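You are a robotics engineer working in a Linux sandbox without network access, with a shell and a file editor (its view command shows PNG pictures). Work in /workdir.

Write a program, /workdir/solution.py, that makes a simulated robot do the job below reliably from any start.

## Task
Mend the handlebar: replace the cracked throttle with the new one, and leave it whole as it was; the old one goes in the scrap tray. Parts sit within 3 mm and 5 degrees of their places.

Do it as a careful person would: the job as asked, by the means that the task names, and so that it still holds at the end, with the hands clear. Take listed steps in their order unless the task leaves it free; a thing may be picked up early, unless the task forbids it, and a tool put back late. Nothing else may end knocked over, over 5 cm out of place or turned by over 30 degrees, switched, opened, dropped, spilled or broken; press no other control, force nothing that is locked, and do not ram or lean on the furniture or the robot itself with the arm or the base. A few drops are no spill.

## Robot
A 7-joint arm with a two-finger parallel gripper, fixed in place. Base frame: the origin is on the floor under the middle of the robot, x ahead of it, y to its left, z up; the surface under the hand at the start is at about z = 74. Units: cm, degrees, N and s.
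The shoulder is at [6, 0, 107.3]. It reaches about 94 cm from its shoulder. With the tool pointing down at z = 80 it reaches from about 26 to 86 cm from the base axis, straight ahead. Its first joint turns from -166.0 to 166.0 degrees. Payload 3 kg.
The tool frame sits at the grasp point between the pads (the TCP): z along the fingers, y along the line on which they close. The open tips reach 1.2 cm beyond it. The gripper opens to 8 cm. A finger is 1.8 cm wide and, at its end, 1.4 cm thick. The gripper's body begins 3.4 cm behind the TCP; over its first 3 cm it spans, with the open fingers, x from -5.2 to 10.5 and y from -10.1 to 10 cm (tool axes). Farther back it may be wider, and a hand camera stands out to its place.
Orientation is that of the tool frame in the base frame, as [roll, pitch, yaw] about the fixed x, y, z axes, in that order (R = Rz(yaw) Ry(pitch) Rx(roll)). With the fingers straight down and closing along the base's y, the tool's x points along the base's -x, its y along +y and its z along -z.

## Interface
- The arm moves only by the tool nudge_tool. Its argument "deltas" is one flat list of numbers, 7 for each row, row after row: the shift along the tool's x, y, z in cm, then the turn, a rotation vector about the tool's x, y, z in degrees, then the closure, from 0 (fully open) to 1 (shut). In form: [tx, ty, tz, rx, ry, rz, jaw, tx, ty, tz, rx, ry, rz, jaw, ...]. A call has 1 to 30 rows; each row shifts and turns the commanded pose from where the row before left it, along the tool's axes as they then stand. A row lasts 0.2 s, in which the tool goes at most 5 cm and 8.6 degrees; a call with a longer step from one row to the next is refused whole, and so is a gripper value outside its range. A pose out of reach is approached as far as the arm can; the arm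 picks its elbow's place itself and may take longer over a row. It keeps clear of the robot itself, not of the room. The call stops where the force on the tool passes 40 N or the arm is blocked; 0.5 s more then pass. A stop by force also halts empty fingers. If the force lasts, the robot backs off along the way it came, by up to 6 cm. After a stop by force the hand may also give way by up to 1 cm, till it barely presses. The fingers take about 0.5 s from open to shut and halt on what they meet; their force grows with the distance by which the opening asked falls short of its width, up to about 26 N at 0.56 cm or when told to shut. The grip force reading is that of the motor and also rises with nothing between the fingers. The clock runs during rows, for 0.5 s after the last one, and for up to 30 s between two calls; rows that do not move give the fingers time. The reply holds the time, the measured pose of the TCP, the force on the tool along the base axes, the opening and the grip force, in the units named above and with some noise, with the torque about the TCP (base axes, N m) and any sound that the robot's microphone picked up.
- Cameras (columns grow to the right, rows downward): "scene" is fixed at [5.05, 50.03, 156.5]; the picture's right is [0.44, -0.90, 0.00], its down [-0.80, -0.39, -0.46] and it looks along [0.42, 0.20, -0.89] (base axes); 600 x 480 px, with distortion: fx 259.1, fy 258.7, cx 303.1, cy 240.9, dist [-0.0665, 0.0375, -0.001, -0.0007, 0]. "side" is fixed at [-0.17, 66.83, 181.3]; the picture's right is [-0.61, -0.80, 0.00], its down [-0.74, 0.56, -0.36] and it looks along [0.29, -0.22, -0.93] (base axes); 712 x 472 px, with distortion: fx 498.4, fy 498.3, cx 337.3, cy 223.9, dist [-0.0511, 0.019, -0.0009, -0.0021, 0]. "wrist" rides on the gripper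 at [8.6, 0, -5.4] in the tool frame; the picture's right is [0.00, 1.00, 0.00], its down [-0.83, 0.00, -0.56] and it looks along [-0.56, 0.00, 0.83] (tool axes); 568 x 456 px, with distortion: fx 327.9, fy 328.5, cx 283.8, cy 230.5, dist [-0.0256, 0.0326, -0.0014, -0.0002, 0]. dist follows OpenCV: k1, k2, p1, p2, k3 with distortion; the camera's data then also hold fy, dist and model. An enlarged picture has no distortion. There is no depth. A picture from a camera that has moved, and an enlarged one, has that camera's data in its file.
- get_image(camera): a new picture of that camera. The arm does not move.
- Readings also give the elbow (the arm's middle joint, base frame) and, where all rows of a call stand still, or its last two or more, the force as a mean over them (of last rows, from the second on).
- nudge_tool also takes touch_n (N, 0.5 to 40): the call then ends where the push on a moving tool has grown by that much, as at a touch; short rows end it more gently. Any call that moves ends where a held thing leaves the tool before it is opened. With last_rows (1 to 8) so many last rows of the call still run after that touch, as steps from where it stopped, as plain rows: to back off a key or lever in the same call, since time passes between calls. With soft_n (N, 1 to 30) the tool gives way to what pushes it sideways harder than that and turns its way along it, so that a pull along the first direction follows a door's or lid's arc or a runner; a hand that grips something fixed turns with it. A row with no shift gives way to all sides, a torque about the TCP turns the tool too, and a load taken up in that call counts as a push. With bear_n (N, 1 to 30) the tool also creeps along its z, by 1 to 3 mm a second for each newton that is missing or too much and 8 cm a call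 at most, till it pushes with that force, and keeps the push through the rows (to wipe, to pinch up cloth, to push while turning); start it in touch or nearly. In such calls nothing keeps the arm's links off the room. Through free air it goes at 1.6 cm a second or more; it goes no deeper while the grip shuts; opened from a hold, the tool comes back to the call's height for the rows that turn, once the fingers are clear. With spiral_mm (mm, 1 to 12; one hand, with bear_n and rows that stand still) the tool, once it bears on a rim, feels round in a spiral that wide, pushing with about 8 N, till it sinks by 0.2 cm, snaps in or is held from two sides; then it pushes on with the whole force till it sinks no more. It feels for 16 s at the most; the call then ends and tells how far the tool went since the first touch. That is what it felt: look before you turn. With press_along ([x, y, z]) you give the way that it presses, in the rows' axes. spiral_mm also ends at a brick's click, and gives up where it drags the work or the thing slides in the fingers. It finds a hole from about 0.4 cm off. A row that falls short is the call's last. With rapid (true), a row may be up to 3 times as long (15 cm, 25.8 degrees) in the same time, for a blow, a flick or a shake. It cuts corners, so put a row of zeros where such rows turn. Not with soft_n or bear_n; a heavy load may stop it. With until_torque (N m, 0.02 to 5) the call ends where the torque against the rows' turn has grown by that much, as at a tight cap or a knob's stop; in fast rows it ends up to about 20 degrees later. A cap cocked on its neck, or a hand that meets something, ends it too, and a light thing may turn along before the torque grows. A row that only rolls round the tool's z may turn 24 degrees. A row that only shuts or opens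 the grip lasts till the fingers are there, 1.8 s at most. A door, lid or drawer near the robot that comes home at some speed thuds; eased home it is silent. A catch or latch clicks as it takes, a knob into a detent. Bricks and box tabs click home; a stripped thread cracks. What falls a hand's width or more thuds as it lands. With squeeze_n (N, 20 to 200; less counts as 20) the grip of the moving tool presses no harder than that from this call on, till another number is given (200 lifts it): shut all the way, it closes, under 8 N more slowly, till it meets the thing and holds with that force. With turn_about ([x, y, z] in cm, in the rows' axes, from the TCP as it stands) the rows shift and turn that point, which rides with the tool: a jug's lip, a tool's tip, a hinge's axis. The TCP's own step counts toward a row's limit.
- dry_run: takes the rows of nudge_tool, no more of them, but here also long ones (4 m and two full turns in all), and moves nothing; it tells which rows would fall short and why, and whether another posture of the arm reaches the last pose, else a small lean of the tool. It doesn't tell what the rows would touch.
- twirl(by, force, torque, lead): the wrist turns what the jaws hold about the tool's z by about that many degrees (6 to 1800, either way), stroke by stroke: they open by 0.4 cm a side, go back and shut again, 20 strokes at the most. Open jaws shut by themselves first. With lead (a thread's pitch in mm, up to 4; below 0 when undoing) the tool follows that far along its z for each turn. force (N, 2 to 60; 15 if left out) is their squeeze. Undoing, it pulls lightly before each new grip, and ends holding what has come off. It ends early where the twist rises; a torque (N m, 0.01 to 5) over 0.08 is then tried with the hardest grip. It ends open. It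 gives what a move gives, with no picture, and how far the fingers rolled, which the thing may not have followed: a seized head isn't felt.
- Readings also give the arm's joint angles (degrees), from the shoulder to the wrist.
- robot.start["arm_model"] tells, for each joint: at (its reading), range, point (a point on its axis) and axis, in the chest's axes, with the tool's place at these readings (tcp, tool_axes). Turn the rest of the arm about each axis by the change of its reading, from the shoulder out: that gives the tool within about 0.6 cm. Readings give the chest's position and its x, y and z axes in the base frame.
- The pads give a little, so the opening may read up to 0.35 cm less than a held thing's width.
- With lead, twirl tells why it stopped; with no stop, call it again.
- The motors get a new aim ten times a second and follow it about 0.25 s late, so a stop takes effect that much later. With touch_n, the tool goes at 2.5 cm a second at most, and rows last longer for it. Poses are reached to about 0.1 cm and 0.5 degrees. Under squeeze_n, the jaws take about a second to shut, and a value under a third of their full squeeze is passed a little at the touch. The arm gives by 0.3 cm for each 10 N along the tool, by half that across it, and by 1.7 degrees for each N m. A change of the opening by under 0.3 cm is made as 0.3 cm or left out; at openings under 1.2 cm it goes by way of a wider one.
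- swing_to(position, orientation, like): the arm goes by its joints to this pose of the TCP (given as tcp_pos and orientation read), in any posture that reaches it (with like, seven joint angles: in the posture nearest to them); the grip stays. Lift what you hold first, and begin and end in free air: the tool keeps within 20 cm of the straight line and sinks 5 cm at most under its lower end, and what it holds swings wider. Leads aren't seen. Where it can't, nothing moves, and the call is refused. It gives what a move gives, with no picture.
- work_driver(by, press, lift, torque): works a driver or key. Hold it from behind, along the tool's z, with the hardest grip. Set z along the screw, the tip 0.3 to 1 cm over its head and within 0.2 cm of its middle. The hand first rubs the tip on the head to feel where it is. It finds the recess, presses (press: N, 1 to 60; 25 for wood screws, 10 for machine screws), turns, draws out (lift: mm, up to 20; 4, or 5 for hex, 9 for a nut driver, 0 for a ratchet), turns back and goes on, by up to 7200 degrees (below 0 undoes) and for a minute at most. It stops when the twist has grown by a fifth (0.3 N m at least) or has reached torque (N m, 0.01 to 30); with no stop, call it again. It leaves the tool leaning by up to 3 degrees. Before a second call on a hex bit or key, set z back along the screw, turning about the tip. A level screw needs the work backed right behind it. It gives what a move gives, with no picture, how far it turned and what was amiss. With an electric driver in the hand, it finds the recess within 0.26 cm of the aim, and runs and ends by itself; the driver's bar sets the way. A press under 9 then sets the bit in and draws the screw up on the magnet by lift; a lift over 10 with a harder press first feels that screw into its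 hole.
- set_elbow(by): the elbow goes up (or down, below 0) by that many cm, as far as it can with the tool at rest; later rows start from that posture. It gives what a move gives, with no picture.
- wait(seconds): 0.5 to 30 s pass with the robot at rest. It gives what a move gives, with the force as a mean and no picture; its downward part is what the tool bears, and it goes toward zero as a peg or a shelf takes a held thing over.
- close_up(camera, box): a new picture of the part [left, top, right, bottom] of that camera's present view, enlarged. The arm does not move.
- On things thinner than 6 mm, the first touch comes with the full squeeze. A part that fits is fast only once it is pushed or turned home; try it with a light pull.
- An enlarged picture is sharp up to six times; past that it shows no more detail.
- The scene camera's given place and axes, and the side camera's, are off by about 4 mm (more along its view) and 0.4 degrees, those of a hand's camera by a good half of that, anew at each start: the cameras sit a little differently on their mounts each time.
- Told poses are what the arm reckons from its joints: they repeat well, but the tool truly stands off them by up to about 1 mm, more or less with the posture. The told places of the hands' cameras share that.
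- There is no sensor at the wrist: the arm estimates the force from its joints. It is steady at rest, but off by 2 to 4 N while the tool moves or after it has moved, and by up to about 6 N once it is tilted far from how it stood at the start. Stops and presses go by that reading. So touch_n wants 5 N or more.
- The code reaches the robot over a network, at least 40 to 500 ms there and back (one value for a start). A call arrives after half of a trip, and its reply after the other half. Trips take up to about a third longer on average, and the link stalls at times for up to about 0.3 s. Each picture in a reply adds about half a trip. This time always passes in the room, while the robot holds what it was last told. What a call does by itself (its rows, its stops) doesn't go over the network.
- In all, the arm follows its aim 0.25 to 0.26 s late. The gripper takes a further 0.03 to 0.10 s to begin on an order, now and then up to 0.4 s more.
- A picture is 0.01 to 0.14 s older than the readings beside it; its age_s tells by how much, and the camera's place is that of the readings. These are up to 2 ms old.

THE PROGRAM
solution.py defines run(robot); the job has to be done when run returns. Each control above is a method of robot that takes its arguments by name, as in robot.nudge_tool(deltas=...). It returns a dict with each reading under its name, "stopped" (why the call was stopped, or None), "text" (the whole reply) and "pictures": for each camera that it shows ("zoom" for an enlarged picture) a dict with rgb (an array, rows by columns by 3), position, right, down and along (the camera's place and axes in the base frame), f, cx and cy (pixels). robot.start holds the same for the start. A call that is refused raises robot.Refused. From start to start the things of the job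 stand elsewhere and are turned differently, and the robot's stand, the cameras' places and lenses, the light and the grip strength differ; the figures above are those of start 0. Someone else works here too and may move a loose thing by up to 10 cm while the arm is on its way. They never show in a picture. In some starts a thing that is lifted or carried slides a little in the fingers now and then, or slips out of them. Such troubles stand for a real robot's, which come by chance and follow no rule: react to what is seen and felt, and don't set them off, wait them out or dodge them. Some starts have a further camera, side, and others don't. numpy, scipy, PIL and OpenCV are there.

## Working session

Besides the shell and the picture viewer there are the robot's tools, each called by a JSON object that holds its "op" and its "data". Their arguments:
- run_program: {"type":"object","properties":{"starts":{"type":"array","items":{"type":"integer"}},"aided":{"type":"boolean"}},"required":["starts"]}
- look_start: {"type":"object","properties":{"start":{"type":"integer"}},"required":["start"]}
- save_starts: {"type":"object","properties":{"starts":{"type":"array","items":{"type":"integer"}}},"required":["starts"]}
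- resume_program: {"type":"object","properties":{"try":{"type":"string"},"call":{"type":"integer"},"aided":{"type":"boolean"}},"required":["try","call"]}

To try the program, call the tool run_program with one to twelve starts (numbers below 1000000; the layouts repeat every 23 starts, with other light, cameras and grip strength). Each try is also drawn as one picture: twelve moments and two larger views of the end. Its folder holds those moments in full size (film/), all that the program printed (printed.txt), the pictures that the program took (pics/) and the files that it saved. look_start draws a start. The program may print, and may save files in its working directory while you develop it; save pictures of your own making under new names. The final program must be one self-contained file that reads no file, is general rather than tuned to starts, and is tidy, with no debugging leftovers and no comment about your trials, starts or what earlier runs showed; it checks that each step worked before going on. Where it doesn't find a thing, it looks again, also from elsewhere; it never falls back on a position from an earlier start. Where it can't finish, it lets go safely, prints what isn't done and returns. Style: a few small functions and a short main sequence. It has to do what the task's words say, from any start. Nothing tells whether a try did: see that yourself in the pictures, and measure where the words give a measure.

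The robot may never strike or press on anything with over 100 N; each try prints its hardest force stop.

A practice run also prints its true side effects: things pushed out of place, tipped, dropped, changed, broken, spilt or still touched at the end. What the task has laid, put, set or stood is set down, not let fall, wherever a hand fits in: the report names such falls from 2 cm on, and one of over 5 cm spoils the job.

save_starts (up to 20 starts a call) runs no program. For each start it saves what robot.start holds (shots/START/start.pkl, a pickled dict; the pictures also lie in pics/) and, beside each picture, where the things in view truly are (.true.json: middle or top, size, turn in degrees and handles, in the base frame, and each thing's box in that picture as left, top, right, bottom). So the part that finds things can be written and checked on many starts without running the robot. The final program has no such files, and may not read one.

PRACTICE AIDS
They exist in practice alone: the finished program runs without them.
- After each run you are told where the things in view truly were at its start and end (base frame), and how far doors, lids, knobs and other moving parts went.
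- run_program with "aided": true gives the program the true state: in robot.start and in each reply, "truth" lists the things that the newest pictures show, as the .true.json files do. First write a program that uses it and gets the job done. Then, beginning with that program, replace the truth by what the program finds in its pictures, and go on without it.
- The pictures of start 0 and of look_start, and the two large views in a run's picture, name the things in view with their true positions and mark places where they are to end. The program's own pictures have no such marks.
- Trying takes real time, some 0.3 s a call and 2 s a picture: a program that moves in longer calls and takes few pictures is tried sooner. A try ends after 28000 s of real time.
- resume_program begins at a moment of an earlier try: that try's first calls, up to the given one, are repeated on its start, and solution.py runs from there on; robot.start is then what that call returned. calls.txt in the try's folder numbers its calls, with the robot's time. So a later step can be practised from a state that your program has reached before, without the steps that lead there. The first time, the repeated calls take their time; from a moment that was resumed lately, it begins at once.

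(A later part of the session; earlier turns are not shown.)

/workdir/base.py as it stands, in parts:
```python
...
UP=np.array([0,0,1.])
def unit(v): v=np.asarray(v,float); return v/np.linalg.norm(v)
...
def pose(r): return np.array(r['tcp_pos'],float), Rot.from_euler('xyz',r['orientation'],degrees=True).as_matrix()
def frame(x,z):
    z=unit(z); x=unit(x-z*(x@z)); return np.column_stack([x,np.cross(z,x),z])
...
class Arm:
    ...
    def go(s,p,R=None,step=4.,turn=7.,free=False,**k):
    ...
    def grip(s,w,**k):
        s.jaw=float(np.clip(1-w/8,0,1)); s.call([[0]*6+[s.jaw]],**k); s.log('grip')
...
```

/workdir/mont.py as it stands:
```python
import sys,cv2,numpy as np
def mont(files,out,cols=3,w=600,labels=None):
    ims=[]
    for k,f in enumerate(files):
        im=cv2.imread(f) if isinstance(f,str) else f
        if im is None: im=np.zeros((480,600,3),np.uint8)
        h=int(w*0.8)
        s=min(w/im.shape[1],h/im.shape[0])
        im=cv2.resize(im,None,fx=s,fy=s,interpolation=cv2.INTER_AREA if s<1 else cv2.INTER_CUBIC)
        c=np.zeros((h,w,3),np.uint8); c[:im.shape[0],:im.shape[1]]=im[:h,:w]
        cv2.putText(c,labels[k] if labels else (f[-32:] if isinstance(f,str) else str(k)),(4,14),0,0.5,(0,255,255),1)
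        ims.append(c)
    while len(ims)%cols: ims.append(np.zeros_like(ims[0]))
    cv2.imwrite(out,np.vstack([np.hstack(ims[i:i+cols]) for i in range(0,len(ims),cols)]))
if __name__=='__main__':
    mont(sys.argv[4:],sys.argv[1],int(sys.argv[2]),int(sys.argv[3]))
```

```bash
cd /workdir; cat src/c_vision.py src/d_find.py
```

```text
# ------------------------------------------------------------------ vision

def ramp(x, none, full):
    return np.clip((x - none) / (full - none), 0, 1)


def likeness(rgb, colour):
    """How much colours, given as multiples of the table's colour, look like the named one."""
    logs = np.log(rgb + 0.04)
    warm, blue, light = logs[..., 0] - logs[..., 1], logs[..., 2] - logs[..., 1], rgb.mean(-1)
    if colour == "red":
        return ramp(warm, 0.55, 0.85)
    if colour == "brown":
        return ramp(warm, 0.27, 0.36) * ramp(warm, 0.75, 0.6) * ramp(blue, -0.12, -0.25) * ramp(blue, -0.8, -0.65)
    if colour == "wood":
        return ramp(warm, 0.07, 0.14) * ramp(warm, 0.36, 0.28) * ramp(blue, -0.12, -0.22) * ramp(blue, -0.65, -0.52)
    if colour == "yellow":
        return ramp(blue, -0.45, -0.65) * ramp(warm, 0.5, 0.35)
    plain = ramp(warm, 0.17, 0.09) * ramp(blue, -0.22, -0.13)
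    if colour == "black":
        return plain * np.maximum(ramp(light, 0.65, 0.35), ramp(blue, 0.2, 0.35))
    if colour == "grey":
        return plain * ramp(light, 1.0, 0.65) * ramp(blue, 0.2, 0.1)
    return plain * ramp(blue, -0.01, -0.05) * ramp(light, 0.7, 1.0)


class Camera:
    """What is learnt about the wrist camera: its colour balance and its mounting error."""

    def __init__(self, picture, tool):
        self.mount = inv(tool) @ told_pose(picture)
        self.error = np.eye(4)
        self.white = None


def told_pose(picture):
    return frame(picture["position"], picture["right"], picture["along"])


class View:
    """One picture of the wrist camera."""

    def __init__(self, picture, camera, opening):
        self.camera, self.told = camera, told_pose(picture)
        self.raw = cv2.GaussianBlur(picture["rgb"].astype(np.float32), (0, 0), 0.8)
        self.f = np.array([picture["f"], picture.get("fy", picture["f"])])
        self.centre = np.array([picture["cx"], picture["cy"]])
        self.lens = np.array(picture.get("dist", np.zeros(5)), float)
        self.tool = self.told @ inv(camera.mount)
        self.fingers = [(FINGER, self.tool @ turn(UP, a) @ shift(Y * opening / 2)) for a in (0, 180)]

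    @property
    def pose(self):
        return self.told @ self.camera.error

    def white(self):
        if self.camera.white is not None:
            return self.camera.white
        pixels = self.raw[::4, ::4].reshape(-1, 3)
        plain = pixels[np.ptp(pixels, axis=1) < 0.25 * pixels.mean(1) + 1]
        return np.median(plain[plain.mean(1) >= np.median(plain.mean(1))], axis=0) * 0.92 + 1

    def project(self, points):
        local = carry(inv(self.pose), points)
        x, y = np.moveaxis(local[..., :2] / np.maximum(local[..., 2:], 0.5), -1, 0).clip(-2, 2)
        k1, k2, p1, p2, k3 = self.lens
        r2 = x * x + y * y
        gain = 1 + r2 * (k1 + r2 * (k2 + r2 * k3))
        return np.stack([x * gain + 2 * p1 * x * y + p2 * (r2 + 2 * x * x),
                         y * gain + 2 * p2 * x * y + p1 * (r2 + 2 * y * y)], -1) * self.f + self.centre

    def shows(self, points, margin=3):
        pixels = self.project(points)
        return ((pixels > margin) & (pixels < np.array(self.raw.shape[1::-1]) - margin)).all(-1)

    def colours(self, points):
        pixels = self.project(points).astype(np.float32)
        return cv2.remap(self.raw, pixels, None, cv2.INTER_LINEAR, borderMode=cv2.BORDER_REPLICATE) / self.white()

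    def blobs(self, colour, z, least, most):
        """Patches of a colour, as seen on the level z: their points, if their area (cm2) is in range."""
        mask = (likeness(self.raw / self.white(), colour) > 0.5).astype(np.uint8)
        count, labels, stats, _ = cv2.connectedComponentsWithStats(cv2.morphologyEx(mask, cv2.MORPH_OPEN, np.ones((3, 3))))
        matrix = np.array([[self.f[0], 0, self.centre[0]], [0, self.f[1], self.centre[1]], [0, 0, 1]])
        for k in np.flatnonzero(stats[1:, cv2.CC_STAT_AREA] > 15) + 1:
            pixels = np.argwhere(labels == k)[::3, ::-1].astype(float)
            flat = cv2.undistortPoints(pixels[:, None], matrix, self.lens)[:, 0]
            rays = np.c_[flat, np.ones(len(flat))] @ self.pose[:3, :3].T
            depth = (z - self.pose[2, 3]) / np.minimum(rays[:, 2], -0.05)
            if least < 3 * np.sum((depth / self.f[0]) ** 2 / np.linalg.norm(rays, axis=1)) < most:
                yield at(self.pose) + rays * depth[:, None]


def outline(solids, pose, view, hiding=()):
    """The visible outline of a thing: points, outward directions and the colour within."""
    eye = carry(inv(pose), at(view.pose))
    found = []
    for solid in solids:
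        points, tangents, side1, side2 = solid.edges.transpose(1, 0, 2)
        rim = np.sum((points - eye) * side1, 1) * np.sum((points - eye) * side2, 1) < 0
        points, out = points[rim], unit(np.cross(tangents[rim], points[rim] - eye))
        out *= np.sign(np.sum(out * (side1 + side2)[rim], 1))[:, None]
        probe = points + 0.03 * out
        keep = view.shows(carry(pose, points)) & (np.abs(np.sum(unit(points - eye) * tangents[rim], 1)) < 0.9)
        for other in solids:
            if other is not solid:
                keep &= other.entry(eye, probe) > (1e9 if other.colour == solid.colour else 0.985)
        for others, place in [*view.fingers, *hiding]:
            into = inv(place) @ pose
            for other in others:
                alike = other.colour == solid.colour
                keep &= other.entry(carry(into, eye), carry(into, probe)) > (1e9 if alike else 0.985)
        if keep.any():
            found.append((carry(pose, points[keep]), out[keep] @ pose[:3, :3].T, solid.colour))
    return found


def edges_near(view, points, out, colour, reach):
    """Search across an outline, reach pixels each way: offsets (cm), pixel sizes (cm) and certainties."""
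    size = np.linalg.norm(points - at(view.pose), axis=1) / view.f[0]
    pitch = max(0.5, reach / 12)
    steps = np.arange(-24, 25) * pitch
    rgb = view.colours(points[:, None] + out[:, None] * (size[:, None] * steps)[..., None])
    drop = -gaussian_filter1d(likeness(rgb, colour), 3, axis=1, order=1) * 7.5
    if reach > 3:
        response = drop.clip(0)
    else:
        change = np.linalg.norm(gaussian_filter1d(rgb, 1.5, axis=1, order=1), axis=2)
        response = change * (0.25 + drop.clip(0)[:, 24:25]) * 20
    best = np.argmax(response * np.exp(-0.5 * (steps / reach) ** 2) * (np.abs(steps) <= 1.5 * reach), axis=1).clip(1, 47)
    before, peak, after = (response[np.arange(len(best)), best + k] for k in (-1, 0, 1))
    fine = (0.5 * (after - before) / np.maximum(2 * peak - before - after, 1e-9)).clip(-1, 1)
    return (steps[best] + fine * pitch) * size, size, ramp(peak, 0.1, 0.6)


def fit(solids, pose, views, give, reaches, hiding=(), calibrate=False):
    """Move a thing till its outline lies on the edges in the views.

    give holds how far it may be off: along its axes (cm) and about them (degrees).
    With calibrate, the camera's mounting error is found as well.
    """
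    first, camera = pose, views[0].camera
    spread = np.r_[give, [0.25] * 3, [0.25] * 3] + 1e-6
    spread[6:] *= 1 if calibrate else 1e-5
    for reach in reaches:
        rows, offsets, weights = [], [], []
        for view in views:
            for points, out, colour in outline(solids, pose, view, hiding):
                offset, size, sure = edges_near(view, points, out, colour, reach)
                pulls = [np.c_[out @ of[:3, :3], np.radians(np.cross(points - at(of), out)) @ of[:3, :3]]
                         for of in (pose, view.pose)]
                rows.append(np.c_[pulls[0], -pulls[1]] / size[:, None])
                offsets.append(offset / size)
                weights.append(sure)
        if not rows:
            break
        rows, offsets, weights = np.vstack(rows), np.concatenate(offsets), np.concatenate(weights)
        moved = inv(first) @ pose
        so_far = np.r_[at(moved), rotation(moved), at(camera.error), rotation(camera.error)] * (np.arange(12) < 6 + 6 * calibrate)
        noise, step = reach / 3, np.zeros(12)
        for width in (3, 1.5, 1, 1):
            w = weights / (1 + ((offsets - rows @ step) / (width * noise)) ** 2) ** 2 / (3 * noise) ** 2
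            step = np.linalg.solve(rows.T * w @ rows + np.diag(spread ** -2.0), rows.T * w @ offsets - so_far / spread ** 2)
        pose = pose @ shift(step[:3]) @ turn(step[3:6])
        if calibrate:
            camera.error = camera.error @ shift(step[6:9]) @ turn(step[9:])
    return pose


def agreement(solids, pose, view, hiding=(), reach=2.5):
    """The share of a thing's outline that the view bears out; nan if too little of it is in sight."""
    marks = []
    for points, out, colour in outline(solids, pose, view, hiding):
        offset, size, sure = edges_near(view, points, out, colour, reach)
        inside = likeness(view.colours((points - out * np.maximum(0.2, 3 * size)[:, None])[None])[0], colour)
        marks += list(sure * ramp(np.abs(offset / size), 1.2 * reach, 0.5 * reach) * ramp(inside, 0.05, 0.4))
    return np.mean(marks) if len(marks) > 14 else np.nan


COARSE, FINE = (24, 12, 8, 5), (4, 2.5, 1.5, 1.5)
ON_TABLE = (5, 5, 0.1, 0, 0, 20)


def judge(solids, pose, views, hiding=(), reach=2.5):
    marks = [agreement(solids, pose, view, hiding, reach) for view in views]
    marks = [m for m in marks if not np.isnan(m)]
    return np.mean(marks) if marks else 0.0


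def best_fit(solids, guesses, views, give, hiding=(), keep=3):
    """The best of the fits that begin at the most promising guesses, with its agreement."""
    guesses = sorted(guesses, key=lambda g: -judge(solids, g, views, hiding, 12))[:keep]
    fits = [fit(solids, g, views, give, COARSE + FINE, hiding) for g in guesses]
    return max(((judge(solids, f, views, hiding), f) for f in fits), key=lambda pair: pair[0], default=(0.0, None))


def long_axis(points):
    """The middle of a flat patch and the way of its length."""
    middle, (length, width), degrees = cv2.minAreaRect(points[:, :2].astype(np.float32))
    return shift([*middle, 0]) @ turn(UP, degrees + 90 * (width > length))


def spot_bar(view, table):
    """The bar's free end, found by the red collar that has a brown grip beside it."""
    level = table + BAR_HEIGHT
    collars = [b.mean(0) for b in view.blobs("red", level, 1, 25)]
    grips = [b.mean(0) for b in view.blobs("brown", level, 5, 80)]
    guesses = [frame(c, g - c) @ shift(-X * COLLAR.seat) for c in collars for g in grips if 2 < np.linalg.norm(g - c) < 7]
    return best_fit(assembly([CAP, GRIP, COLLAR, OLD]), guesses, [view], (3, 3, 3, 0, 0, 20))


def spot_flat(solids, views, table, hiding):
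    """A tray or a rest on the table."""
    size = np.ptp(solids[0].corners, axis=0)
    area = size[0] * size[1]
    guesses = []
    for view in views:
        for blob in view.blobs(solids[0].colour, table + size[2] / 2, area / 5, area * 3):
            middle = shift(UP * table) @ long_axis(blob)
            guesses += [middle @ shift(X * dx + Y * dy) @ turn(UP, yaw)
                        for yaw in ((0,) if size[0] > 20 else (0, 45, 90, 135))
                        for dx, dy in ((0, 0), (-4, 0), (4, 0), (0, -3), (0, 3))]
    return best_fit(solids, guesses, views, ON_TABLE, hiding, 4)


def spot_leaflet(views, bar, hiding):
    guesses = [bar @ shift([x, y, -BAR_HEIGHT]) @ turn(UP, yaw) for x in (-12, -5, 2) for y in range(9, 28, 3) for yaw in (-8, 4, 14)]
    return best_fit(LEAFLET, guesses, views, ON_TABLE, hiding, 4)
```

```bash
cd /workdir; cat base.py x1.py dev.py t1.py t2.py
```

```text
import numpy as np, cv2, pickle
from scipy.spatial.transform import Rotation as Rot
np.set_printoptions(precision=2,suppress=True,linewidth=200)
UP=np.array([0,0,1.])
def unit(v): v=np.asarray(v,float); return v/np.linalg.norm(v)
def rot(axis,deg): return Rot.from_rotvec(unit(axis)*deg,degrees=True).as_matrix()
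def pose(r): return np.array(r['tcp_pos'],float), Rot.from_euler('xyz',r['orientation'],degrees=True).as_matrix()
def frame(x,z):
    z=unit(z); x=unit(x-z*(x@z)); return np.column_stack([x,np.cross(z,x),z])
def split(p,R):
    ax=np.cross(-UP,R[:,2]); s=np.linalg.norm(ax)
    lean=ax/s*np.arctan2(s,-R[2,2]) if s>1e-9 else np.zeros(3)
    x=Rot.from_rotvec(-lean).apply(R[:,0])
    az=np.arctan2(p[1],p[0]-6); yaw=np.arctan2(x[1],x[0])
    mid=az+np.radians(225)
    return lean,mid+(yaw-mid+np.pi)%(2*np.pi)-np.pi
def join(lean,yaw): return Rot.from_rotvec(lean).as_matrix()@frame(np.array([np.cos(yaw),np.sin(yaw),0]),-UP)
class Arm:
    def __init__(s,robot):
        s.robot=robot; s.r=robot.start; s.jaw=0. if s.r['opening']>7.5 else 1.; s.p,s.R=pose(s.r)
    def rows(s,p,R,step=4.,turn=7.):
        l0,y0=split(s.p,s.R); l1,y1=split(p,R)
        n=max(1,int(np.ceil(max(np.linalg.norm(p-s.p)/step,np.degrees(np.linalg.norm(l1-l0)+abs(y1-y0))/turn))))
        out=[];Rk=s.R.copy()
        for k in range(1,n+1):
            Rn=join(l0+(l1-l0)*k/n,y0+(y1-y0)*k/n)
            out.append([*(Rk.T@(p-s.p)/n),*Rot.from_matrix(Rk.T@Rn).as_rotvec(degrees=True),s.jaw]); Rk=Rn
        return out
    def call(s,rows,**k):
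        s.r=s.robot.nudge_tool(deltas=[float(v) for r in rows for v in r],**k)
        for r in rows: s.p=s.p+s.R@r[:3]; s.R=s.R@Rot.from_rotvec(r[3:6],degrees=True).as_matrix()
        if s.r['stopped']: s.p,s.R=pose(s.r)
        return s.r
    def go(s,p,R=None,step=4.,turn=7.,free=False,**k):
        R=s.R if R is None else R
        rows=s.rows(np.asarray(p,float),R,step,turn)
        for i in range(0,len(rows),30):
            s.call(rows[i:i+30],**k)
            if s.r['stopped']: break
        s.log('go err %s'%np.round(pose(s.r)[0]-p,2))
        if not free and not k and np.linalg.norm(pose(s.r)[0]-p)>1: raise RuntimeError('short '+s.r['text'])
        return s.r
    def grip(s,w,**k):
        s.jaw=float(np.clip(1-w/8,0,1)); s.call([[0]*6+[s.jaw]],**k); s.log('grip')
    def log(s,t=''):
        r=s.r; ex=[l for l in r['text'].split('\n') if l.split(':')[0] not in ('time_s','tcp_pos','orientation','force','moment','opening','grasp_force','joint angles','elbow','chest position','chest axes',"joints allow a turn about the tool's z of")]
        print(t,'|t',r['time_s'],'p',r['tcp_pos'],r['orientation'],'F',r['force'],'M',r['moment'],'op',r['opening'],r['grasp_force'],ex or '',file=open('log.txt','a'))
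def truth(r):
    T={}
    for t in r.get('truth',[]):
        if 'centre' in t: T[t['name']]=t
    return T
def proj(c,P):
    d=np.asarray(P)-c['position']; z=d@c['along']
    return np.array([c['cx']+c['f']*(d@c['right'])/z,c['cy']+c['f']*(d@c['down'])/z])
def zoom(robot,cam,P,half):
    c=robot.start['pictures'][cam]; q=proj(c,P)
    return robot.close_up(camera=cam,box=[int(q[0]-half),int(q[1]-half*.7),int(q[0]+half),int(q[1]+half*.7)])
def run(robot):
    a=Arm(robot)
    cap=np.array([51.8,42.35,84.5]); u=unit([1,-1,0]); n=np.cross(UP,u); R=frame(u,-UP)
    a.go(cap+14*u+14*UP,R)
    for dn in (0,-6,-9):
      for depth in (4.0,6.0,8.0):
        a.go(cap+9*u+dn*n-depth*UP,R)
        a.go(cap+2*u+dn*n-depth*UP,R,step=0.2,touch_n=5)
        print(dn,depth,'x face at',(pose(a.r)[0]-cap)@u-1.4,a.r['force'],bool(a.r['stopped']))
        a.go(cap+9*u+dn*n-depth*UP,R)
import pickle,glob,time,numpy as np,cv2,os
from mont import mont
np.set_printoptions(precision=2,suppress=True,linewidth=200)
exec(''.join(open(f).read() for f in sorted(glob.glob('/workdir/src/[a-y]_*.py'))))
def yawv(y): return np.array([np.cos(np.radians(y)),np.sin(np.radians(y)),0])
def load(i):
    D=pickle.load(open(f'/workdir/data/s{i}.pkl','rb')); T={}
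    for d in D:
        for t in d[3]:
            if 'centre' in t: T[t['name']]=t
    tool=np.eye(4); tool[:3,3],tool[:3,:3]=D[0][2]
    cam=Camera(D[0][1],tool)
    V={d[0]:View(d[1],cam,8.) for d in D}
    u=yawv(T['cracked throttle']['yaw'])
    E=np.mean([np.array(T[p.name]['centre'])-p.seat*u for p in (CAP,GRIP,COLLAR,OLD)],0)
    bar=frame(E,u)
    cam.white=np.median(V['over2'].colours(carry(bar,corners_of(np.arange(-10,25,2),np.arange(-20,6,2),[-10.5]))[None])[0]*V['over2'].white(),0)
    return V,T,bar,cam
SURV=sorted(int(f.split('/s')[-1][:-4]) for f in glob.glob('/workdir/data/s*.pkl'))
def draw(view,solids,pose,hiding=(),k=2,crop=True,reach=2.5,im=None):
    if im is None: im=cv2.resize(np.clip(view.raw[:,:,::-1]/view.white()[::-1]*140,0,255).astype(np.uint8),None,fx=k,fy=k,interpolation=cv2.INTER_CUBIC)
    Q=[]
    for P,out,col in outline(solids,pose,view,hiding):
        off,size,sure=edges_near(view,P,out,col,reach)
        for q,o,s in zip(view.project(P),off/size,sure):
            cv2.circle(im,tuple(((q+.5)*k-.5).round().astype(int).tolist()),1,(0,255,0) if s>.5 and abs(o)<1 else (0,0,255) if s>.5 else (255,0,255),-1); Q.append(q*k)
    if crop and Q:
        Q=np.array(Q); a=(Q.min(0)-40).clip(0).astype(int); b=(Q.max(0)+40).astype(int); im=im[a[1]:b[1],a[0]:b[0]]
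    return im
from dev import *
S=assembly([CAP,GRIP,COLLAR,OLD])
res={}
for i in SURV:
    V,T,bar,cam=load(i); vs=[V['bar%d'%k] for k in range(1,6)]
    t=time.time()
    p=fit(S,bar@shift([.3,-.3,.2]),vs,[2,2,2,0,5,5],[12,8,5,4,2.5,2,1.5,1.5],calibrate=True)
    d=inv(bar)@p
    print(i,'bar err',at(d),rotation(d),'cam',at(cam.error),rotation(cam.error),np.array([agreement(S,p,v) for v in vs]),'%.1fs'%(time.time()-t))
    for v in vs:
        for P,out,col in outline(S,p,v):
            off,size,sure=edges_near(v,P,out,col,1.5); L=carry(inv(p),P); o=out@p[:3,:3]
            for l,oo,f,s in zip(L,o,off,sure):
                if s>.5: res.setdefault((col,'side' if abs(oo[0])<.1 else 'ring %.1f'%(round(l[0]*2)/2), 'h' if l[0]<-12.1 else ''),[]).append(f)
    if i==1: mont([draw(v,S,p) for v in vs]+[draw(V['over1'],S,p,k=4)],'pics/m1.png',3,640)
for k,v in sorted(res.items()): print(k,len(v),'%.3f %.3f'%(np.median(v),1.48*np.median(np.abs(v-np.median(v)))))
from dev import *
S=assembly([CAP,GRIP,COLLAR,OLD])
def tp(t): return shift([*t['centre'][:2],74])@turn(UP,t['yaw'])
def err(a,b): d=inv(a)@b; return np.r_[at(d),(rotation(d)[2]+90)%180-90]
ims=[]
for i in SURV:
    V,T,bar,cam=load(i); w=cam.white; cam.white=None
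    t=time.time(); out=[]
    for k,v in V.items():
        if k.startswith('sweep'):
            sc,p=spot_bar(v,74.); out.append('%s %.2f %s'%(k[5:],sc,err(bar,p) if p is not None else ''))
    print(i,out,'%.1f'%(time.time()-t))
    cam.white=w
    p=fit(S,bar,[V['bar%d'%k] for k in range(1,6)],[2,2,2,0,5,5],[8,5,4,2.5,2,1.5,1.5],calibrate=True)
    vs=[V['over%d'%k] for k in (1,2,3)]; H=[(S,p)]; tab=p[2,3]-10.5
    for nm,so in (('scrap tray',TRAY),('parts rest',REST)):
        t=time.time(); sc,q=spot_flat(so,vs,tab,H); print('    ',nm,'%.2f'%sc,err(tp(T[nm]),q) if q is not None else None,'%.1fs'%(time.time()-t),end='')
        if i in (1,16): ims.append(draw(vs[2],so,q,H))
    t=time.time(); sc,q=spot_leaflet(vs,p,H); print('  leaf %.2f'%sc,err(tp(T['leaflet'])@shift(-Y*9.65),q),'%.1fs'%(time.time()-t))
    if i in (1,16): ims.append(draw(vs[2],LEAFLET,q,H,crop=False));ims.append(draw(V['over1'],LEAFLET,q,H,crop=False))
mont(ims,'pics/m1.png',4,480)
```

{"op": "run_program", "data": {"starts": [0]}}

```text
start 0: the program ran to its end; ended at 70 s after 30 calls; force stops 1, the hardest at 40 N; side effects: hb rest is still touched; picture: runs/009_start0/film.png
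truly, at the start (base frame, cm): new throttle middle [37.6, 42.0, 77.3], turned -29.0 degrees; spacer collar middle [46.5, 47.7, 84.5], turned 45.0 degrees; half grip middle [49.3, 44.9, 84.5], turned 135.0 degrees; bar end cap middle [51.8, 42.3, 84.5], turned 135.0 degrees; cracked throttle middle [43.7, 50.5, 84.5], turned -45.0 degrees; scrap tray top [19.2, 53.1, 74.4], turned -45.0 degrees; parts rest middle [47.5, 36.4, 75.0], turned -29.0 degrees; scrap tray middle [19.2, 53.1, 75.5], turned -45.0 degrees
truly, at the end (base frame, cm): new throttle middle [37.3, 42.1, 77.3], turned -7.0 degrees; spacer collar middle [46.5, 47.7, 84.5], turned 45.0 degrees; half grip middle [49.3, 44.9, 84.5], turned 135.0 degrees; bar end cap middle [51.8, 42.3, 84.5], turned -175.0 degrees; cracked throttle middle [43.7, 50.5, 84.5], turned -45.0 degrees; scrap tray top [19.2, 53.1, 74.4], turned -45.0 degrees; parts rest middle [47.0, 36.4, 75.0], turned -30.0 degrees; leaflet middle [67.6, 55.9, 87.3], turned -38.0 degrees; scrap tray middle [19.2, 53.1, 75.5], turned -45.0 degrees
0 4.0 x face at 5.253874810965414 [1.7, -1.9, 0.5] True
0 6.0 x face at 5.232661607529817 [0.5, 0.5, 0.4] True
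0 8.0 x face at 7.481261171703043 [0.5, -0.2, 1.5] True
-6 4.0 x face at 1.8385490578343862 [0.9, -0.5, 0.1] True
-6 6.0 x face at 2.0011836175073 [0.8, -1.5, 1.0] True
-6 8.0 x face at 2.842640687119285 [1.0, 0.0, 1.3] True
-9 4.0 x face at 2.1426049737446067 [-0.7, 0.7, -0.2] True
-9 6.0 x face at 2.199173516239529 [1.5, -0.9, -0.4] True
-9 8.0 x face at 7.3822662223369235 [-0.2, -0.9, 3.2] True
```

View /workdir/start0/pics/000_side.png

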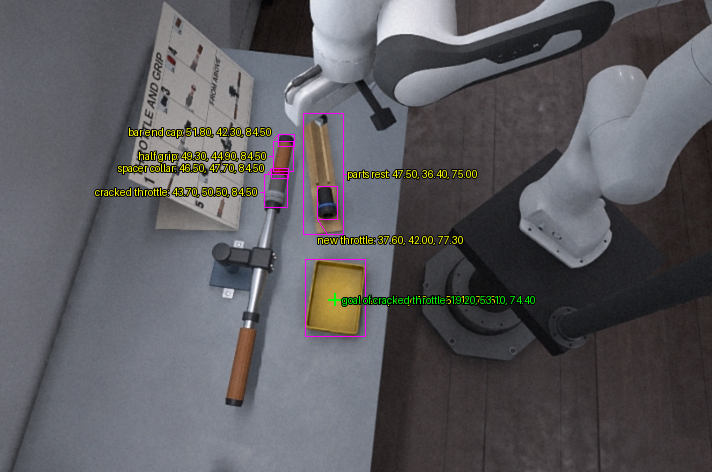

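```bash
cd /workdir; ls runs/009_start0 runs/009_start0/film; cut -c1-220 runs/009_start0/log.txt | head -12
```

```text
runs/009_start0:
calls.txt
film
film.png
log.txt
pics
printed.txt
solution.py

runs/009_start0/film:
00_0s.png
01_6s.png
02_12s.png
03_12s.png
04_18s.png
05_28s.png
06_38s.png
07_48s.png
08_57s.png
09_57s.png
10_66s.png
11_70s.png
go err [-0.03 -0.    0.06] |t 4.8 p [61.67, 32.45, 98.56] [180.0, 0.1, -44.9] F [0.7, 1.2, -0.2] M [-0.1, 0.16, 0.08] op 8.0 0.0 
go err [-0.03  0.04  0.05] |t 6.4 p [58.13, 36.03, 80.55] [-179.9, 0.0, -44.9] F [-0.2, 1.9, 0.2] M [-0.24, 0.14, -0.15] op 8.0 0.1 
go err [ 3.28 -3.31  0.01] |t 10.0 p [56.49, 37.63, 80.51] [180.0, 0.1, -45.0] F [1.7, -1.9, 0.5] M [-0.08, 0.08, -0.27] op 8.0 0.0 ["stopped in row 14: the force on the tool changed by as much as was asked; the commande
go err [-0.02  0.03  0.04] |t 11.0 p [58.14, 36.02, 80.54] [180.0, 0.0, -45.0] F [0.0, 0.8, 1.6] M [-0.43, 0.06, 0.0] op 8.0 0.0 
go err [-0.    0.03  0.08] |t 11.9 p [58.16, 36.02, 78.58] [-179.9, 0.0, -45.0] F [-0.6, 0.2, 1.8] M [-0.33, 0.18, -0.01] op 8.0 0.0 
go err [ 3.25 -3.31  0.03] |t 15.7 p [56.46, 37.63, 78.53] [180.0, 0.2, -45.0] F [0.5, 0.5, 0.4] M [-0.12, 0.12, -0.1] op 8.0 0.0 ["stopped in row 15: the force on the tool changed by as much as was asked; the commanded 
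go err [ 0.07 -0.01  0.01] |t 16.7 p [58.23, 35.98, 78.51] [179.9, -0.3, -45.0] F [-0.2, 1.4, -0.4] M [-0.11, 0.2, -0.04] op 8.0 0.0 
go err [-0.   -0.01  0.71] |t 17.8 p [58.16, 35.98, 77.21] [179.7, -0.3, -45.0] F [-0.1, 0.9, 1.8] M [-0.23, 0.27, -0.04] op 8.0 0.0 ['stops so far: 1, the hardest at 40 N', 'stopped in row 1: the force on the tool passe
go err [ 4.92 -4.82  0.72] |t 19.1 p [58.13, 36.12, 77.22] [179.8, -0.3, -45.0] F [0.5, -0.2, 1.5] M [-0.13, 0.28, -0.09] op 8.0 0.0 ['stops so far: 1, the hardest at 40 N', "stopped in row 3: the force on the tool chang
go err [0.01 0.1  0.67] |t 19.9 p [58.17, 36.09, 77.17] [179.5, 0.3, -45.1] F [-3.8, -0.7, 15.1] M [-0.52, 0.44, -0.18] op 8.0 0.1 ['stops so far: 1, the hardest at 40 N']
go err [ 0.06 -0.05 -0.07] |t 21.2 p [53.98, 31.69, 80.43] [-179.9, 0.2, -45.1] F [-1.1, 1.2, 1.6] M [-0.16, -0.07, -0.09] op 8.0 0.1 ['stops so far: 1, the hardest at 40 N']
go err [ 0.83 -0.92 -0.07] |t 29.3 p [49.8, 35.77, 80.43] [-180.0, 0.7, -45.6] F [0.9, -0.5, 0.1] M [-0.06, 0.05, -0.19] op 8.0 0.0 ['stops so far: 1, the hardest at 40 N', "stopped in row 4: the force on the tool change
```

View /workdir/runs/009_start0/film.png

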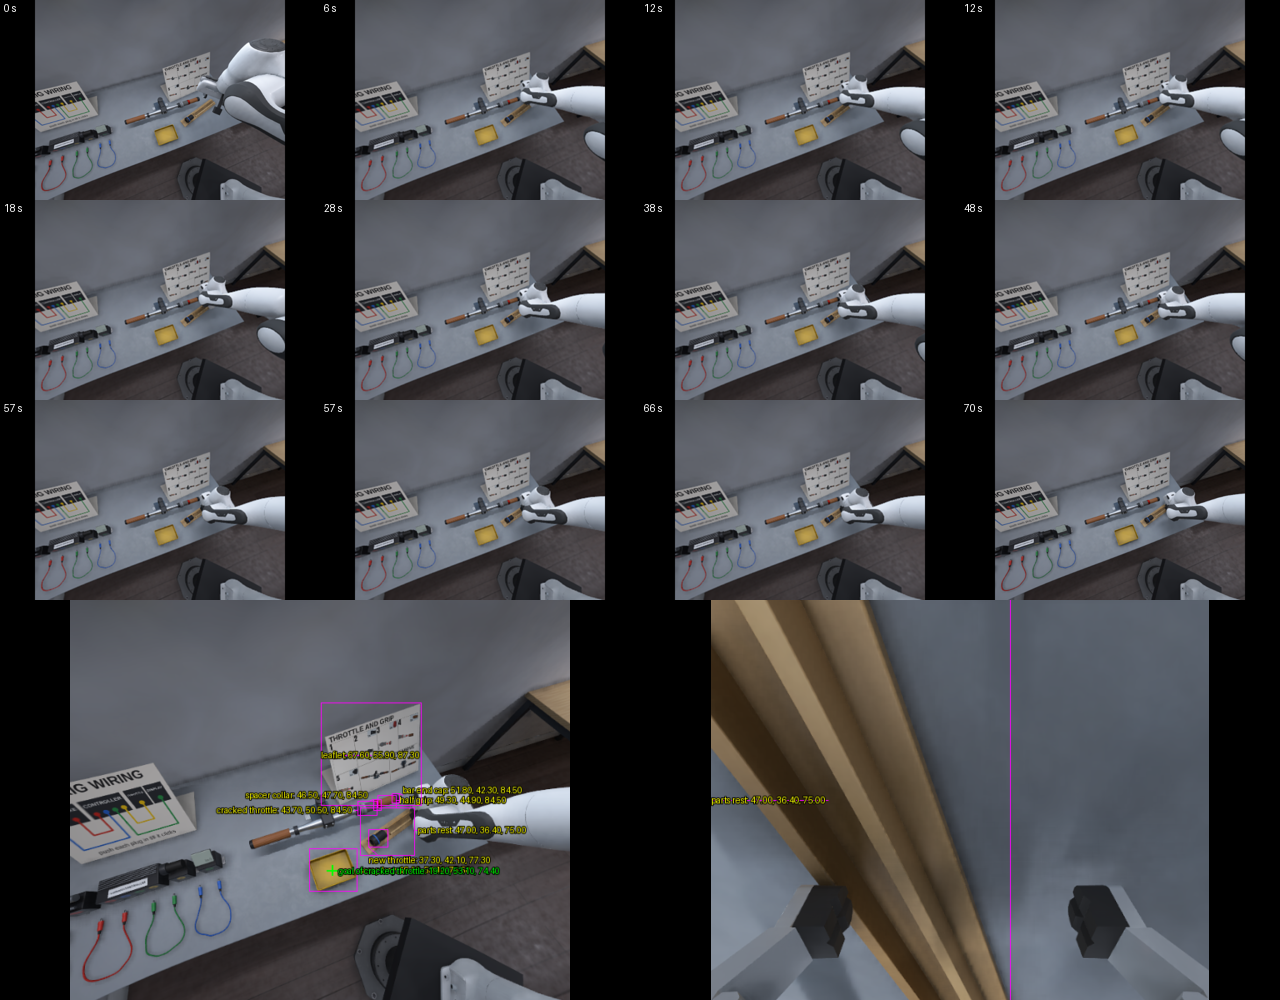

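```bash
cd /workdir; cat > x1.py <<'EOF'
def run(robot):
    a=Arm(robot)
    cap=np.array([51.8,42.35,84.5]); u=unit([1,-1,0]); n=np.cross(UP,u); R=frame(u,-UP)
    a.go(cap+14*u+14*UP,R); a.grip(0.2)
    out=[]
    for dn,depth in [(0,1.8),(0,2.4),(0,3.0),(0,7.0),(0,7.7),(0,8.4),(-2.5,5),(-3.3,5),(-4.1,5),(-4.9,5),(2.5,5),(3.3,5),(4.1,5),(4.9,5),(5,8.4),(8,8.4),(8,3)]:
        a.go(cap+8*u+dn*n-depth*UP,R)
        a.go(cap+2*u+dn*n-depth*UP,R,step=0.2,touch_n=5)
        out.append('%g,%g:%.2f'%(dn,depth,(pose(a.r)[0]-cap)@u-1.4))
        a.go(cap+8*u+dn*n-depth*UP,R)
    print(out)
    a.go(cap+14*u+14*UP,R)
    R=frame(-u+0.0*n,-UP)
    try:
        a.go(cap+16*u+4*UP,R); out=[]
        for dn,depth in [(0,1.8),(0,2.6),(0,3.4),(0,5),(0,7),(0,8.4),(2.5,6),(3.3,6),(4.1,6),(-2.5,6),(-3.3,6),(-4.1,6)]:
            a.go(cap+15*u+dn*n-depth*UP,R)
            a.go(cap+2*u+dn*n-depth*UP,R,step=0.3,touch_n=5)
            out.append('%g,%g:%.2f'%(dn,depth,(pose(a.r)[0]-cap)@u-1.4))
            a.go(cap+15*u+dn*n-depth*UP,R)
        print(out)
    except RuntimeError as e: print(out,str(e)[:400])
EOF
cat base.py x1.py > solution.py
```

```text
(no output)
```

{"op": "run_program", "data": {"starts": [0], "aided": true}}

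```text
start 0: the program ran to its end; ended at 169 s after 73 calls; force stops 0; side effects: hb rest is still touched; picture: runs/010_start0/film.png
truly, at the start (base frame, cm): new throttle middle [37.6, 42.0, 77.3], turned -29.0 degrees; spacer collar middle [46.5, 47.7, 84.5], turned 45.0 degrees; half grip middle [49.3, 44.9, 84.5], turned 135.0 degrees; bar end cap middle [51.8, 42.3, 84.5], turned 135.0 degrees; cracked throttle middle [43.7, 50.5, 84.5], turned -45.0 degrees; scrap tray top [19.2, 53.1, 74.4], turned -45.0 degrees; parts rest middle [47.5, 36.4, 75.0], turned -29.0 degrees; scrap tray middle [19.2, 53.1, 75.5], turned -45.0 degrees
truly, at the end (base frame, cm): new throttle middle [37.7, 42.0, 77.3], turned -52.0 degrees; spacer collar middle [46.5, 47.7, 84.5], turned 45.0 degrees; half grip middle [49.3, 44.9, 84.5], turned 135.0 degrees; bar end cap middle [51.8, 42.3, 84.5], turned -141.0 degrees; cracked throttle middle [43.7, 50.5, 84.5], turned -45.0 degrees; scrap tray top [19.2, 53.1, 74.4], turned -45.0 degrees; parts rest middle [47.6, 36.5, 75.0], turned -29.0 degrees; leaflet middle [69.2, 58.8, 87.3], turned -36.0 degrees
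['0,1.8:1.08', '0,2.4:1.81', '0,3:5.25', '0,7:5.23', '0,7.7:5.24', '0,8.4:5.24', '-2.5,5:5.25', '-3.3,5:3.53', '-4.1,5:1.85', '-4.9,5:1.90', '2.5,5:5.28', '3.3,5:1.85', '4.1,5:1.83', '4.9,5:1.87', '5,8.4:2.14', '8,8.4:2.89', '8,3:1.84']
['0,1.8:1.08', '0,2.6:1.84', '0,3.4:9.53', '0,5:10.80', '0,7:10.90'] short time_s: 168.9
tcp_pos: [62.5, 31.82, 77.21]
orientation: [179.8, 0.4, 134.6]
force: [-5.6, -0.9, 21.9]
moment: [-0.6, 0.14, 0.0]
opening: 0.32
grasp_force: 2.7
joint angles: [42.6, 44.0, -13.6, 102.5, 15.9, 35.2, 65.0]
elbow: [27.7, 17.31, 124.5]
joints allow a turn about the tool's z of: [70.0, -320.0]
chest position: [-0.05, -0.03, 107.3]
chest axes: [[1.0, 0.0, 0.0005], [0.0, 1.0, 0.0002]
```

```bash
cd /workdir; ls runs/005_start0/pics runs/004_start0/pics runs/003_start0/pics | grep png | tr '\n' ' '; python3 mont.py pics/m1.png 5 380 $(ls runs/005_start0/pics/*wrist.png runs/005_start0/pics/*zoom.png 2>/dev/null | head -20)
```

```text
000_scene.png 000_side.png 000_wrist.png 002_wrist.png 003_zoom.png 004_zoom.png 005_zoom.png 006_zoom.png 007_zoom.png 010_wrist.png 012_wrist.png 015_wrist.png 016_zoom.png 000_scene.png 000_side.png 000_wrist.png 005_zoom.png 006_zoom.png 008_zoom.png 010_zoom.png 013_zoom.png 017_wrist.png 021_wrist.png 023_wrist.png 032_wrist.png 033_zoom.png 000_scene.png 000_side.png 000_wrist.png 004_wrist.png 011_wrist.png 018_wrist.png 023_wrist.png 025_wrist.png 033_wrist.png 040_wrist.png 045_wrist.png 047_wrist.png 055_wrist.png 063_wrist.png 067_wrist.png 070_wrist.png 073_wrist.png 074_zoom.png 079_wrist.png 
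```

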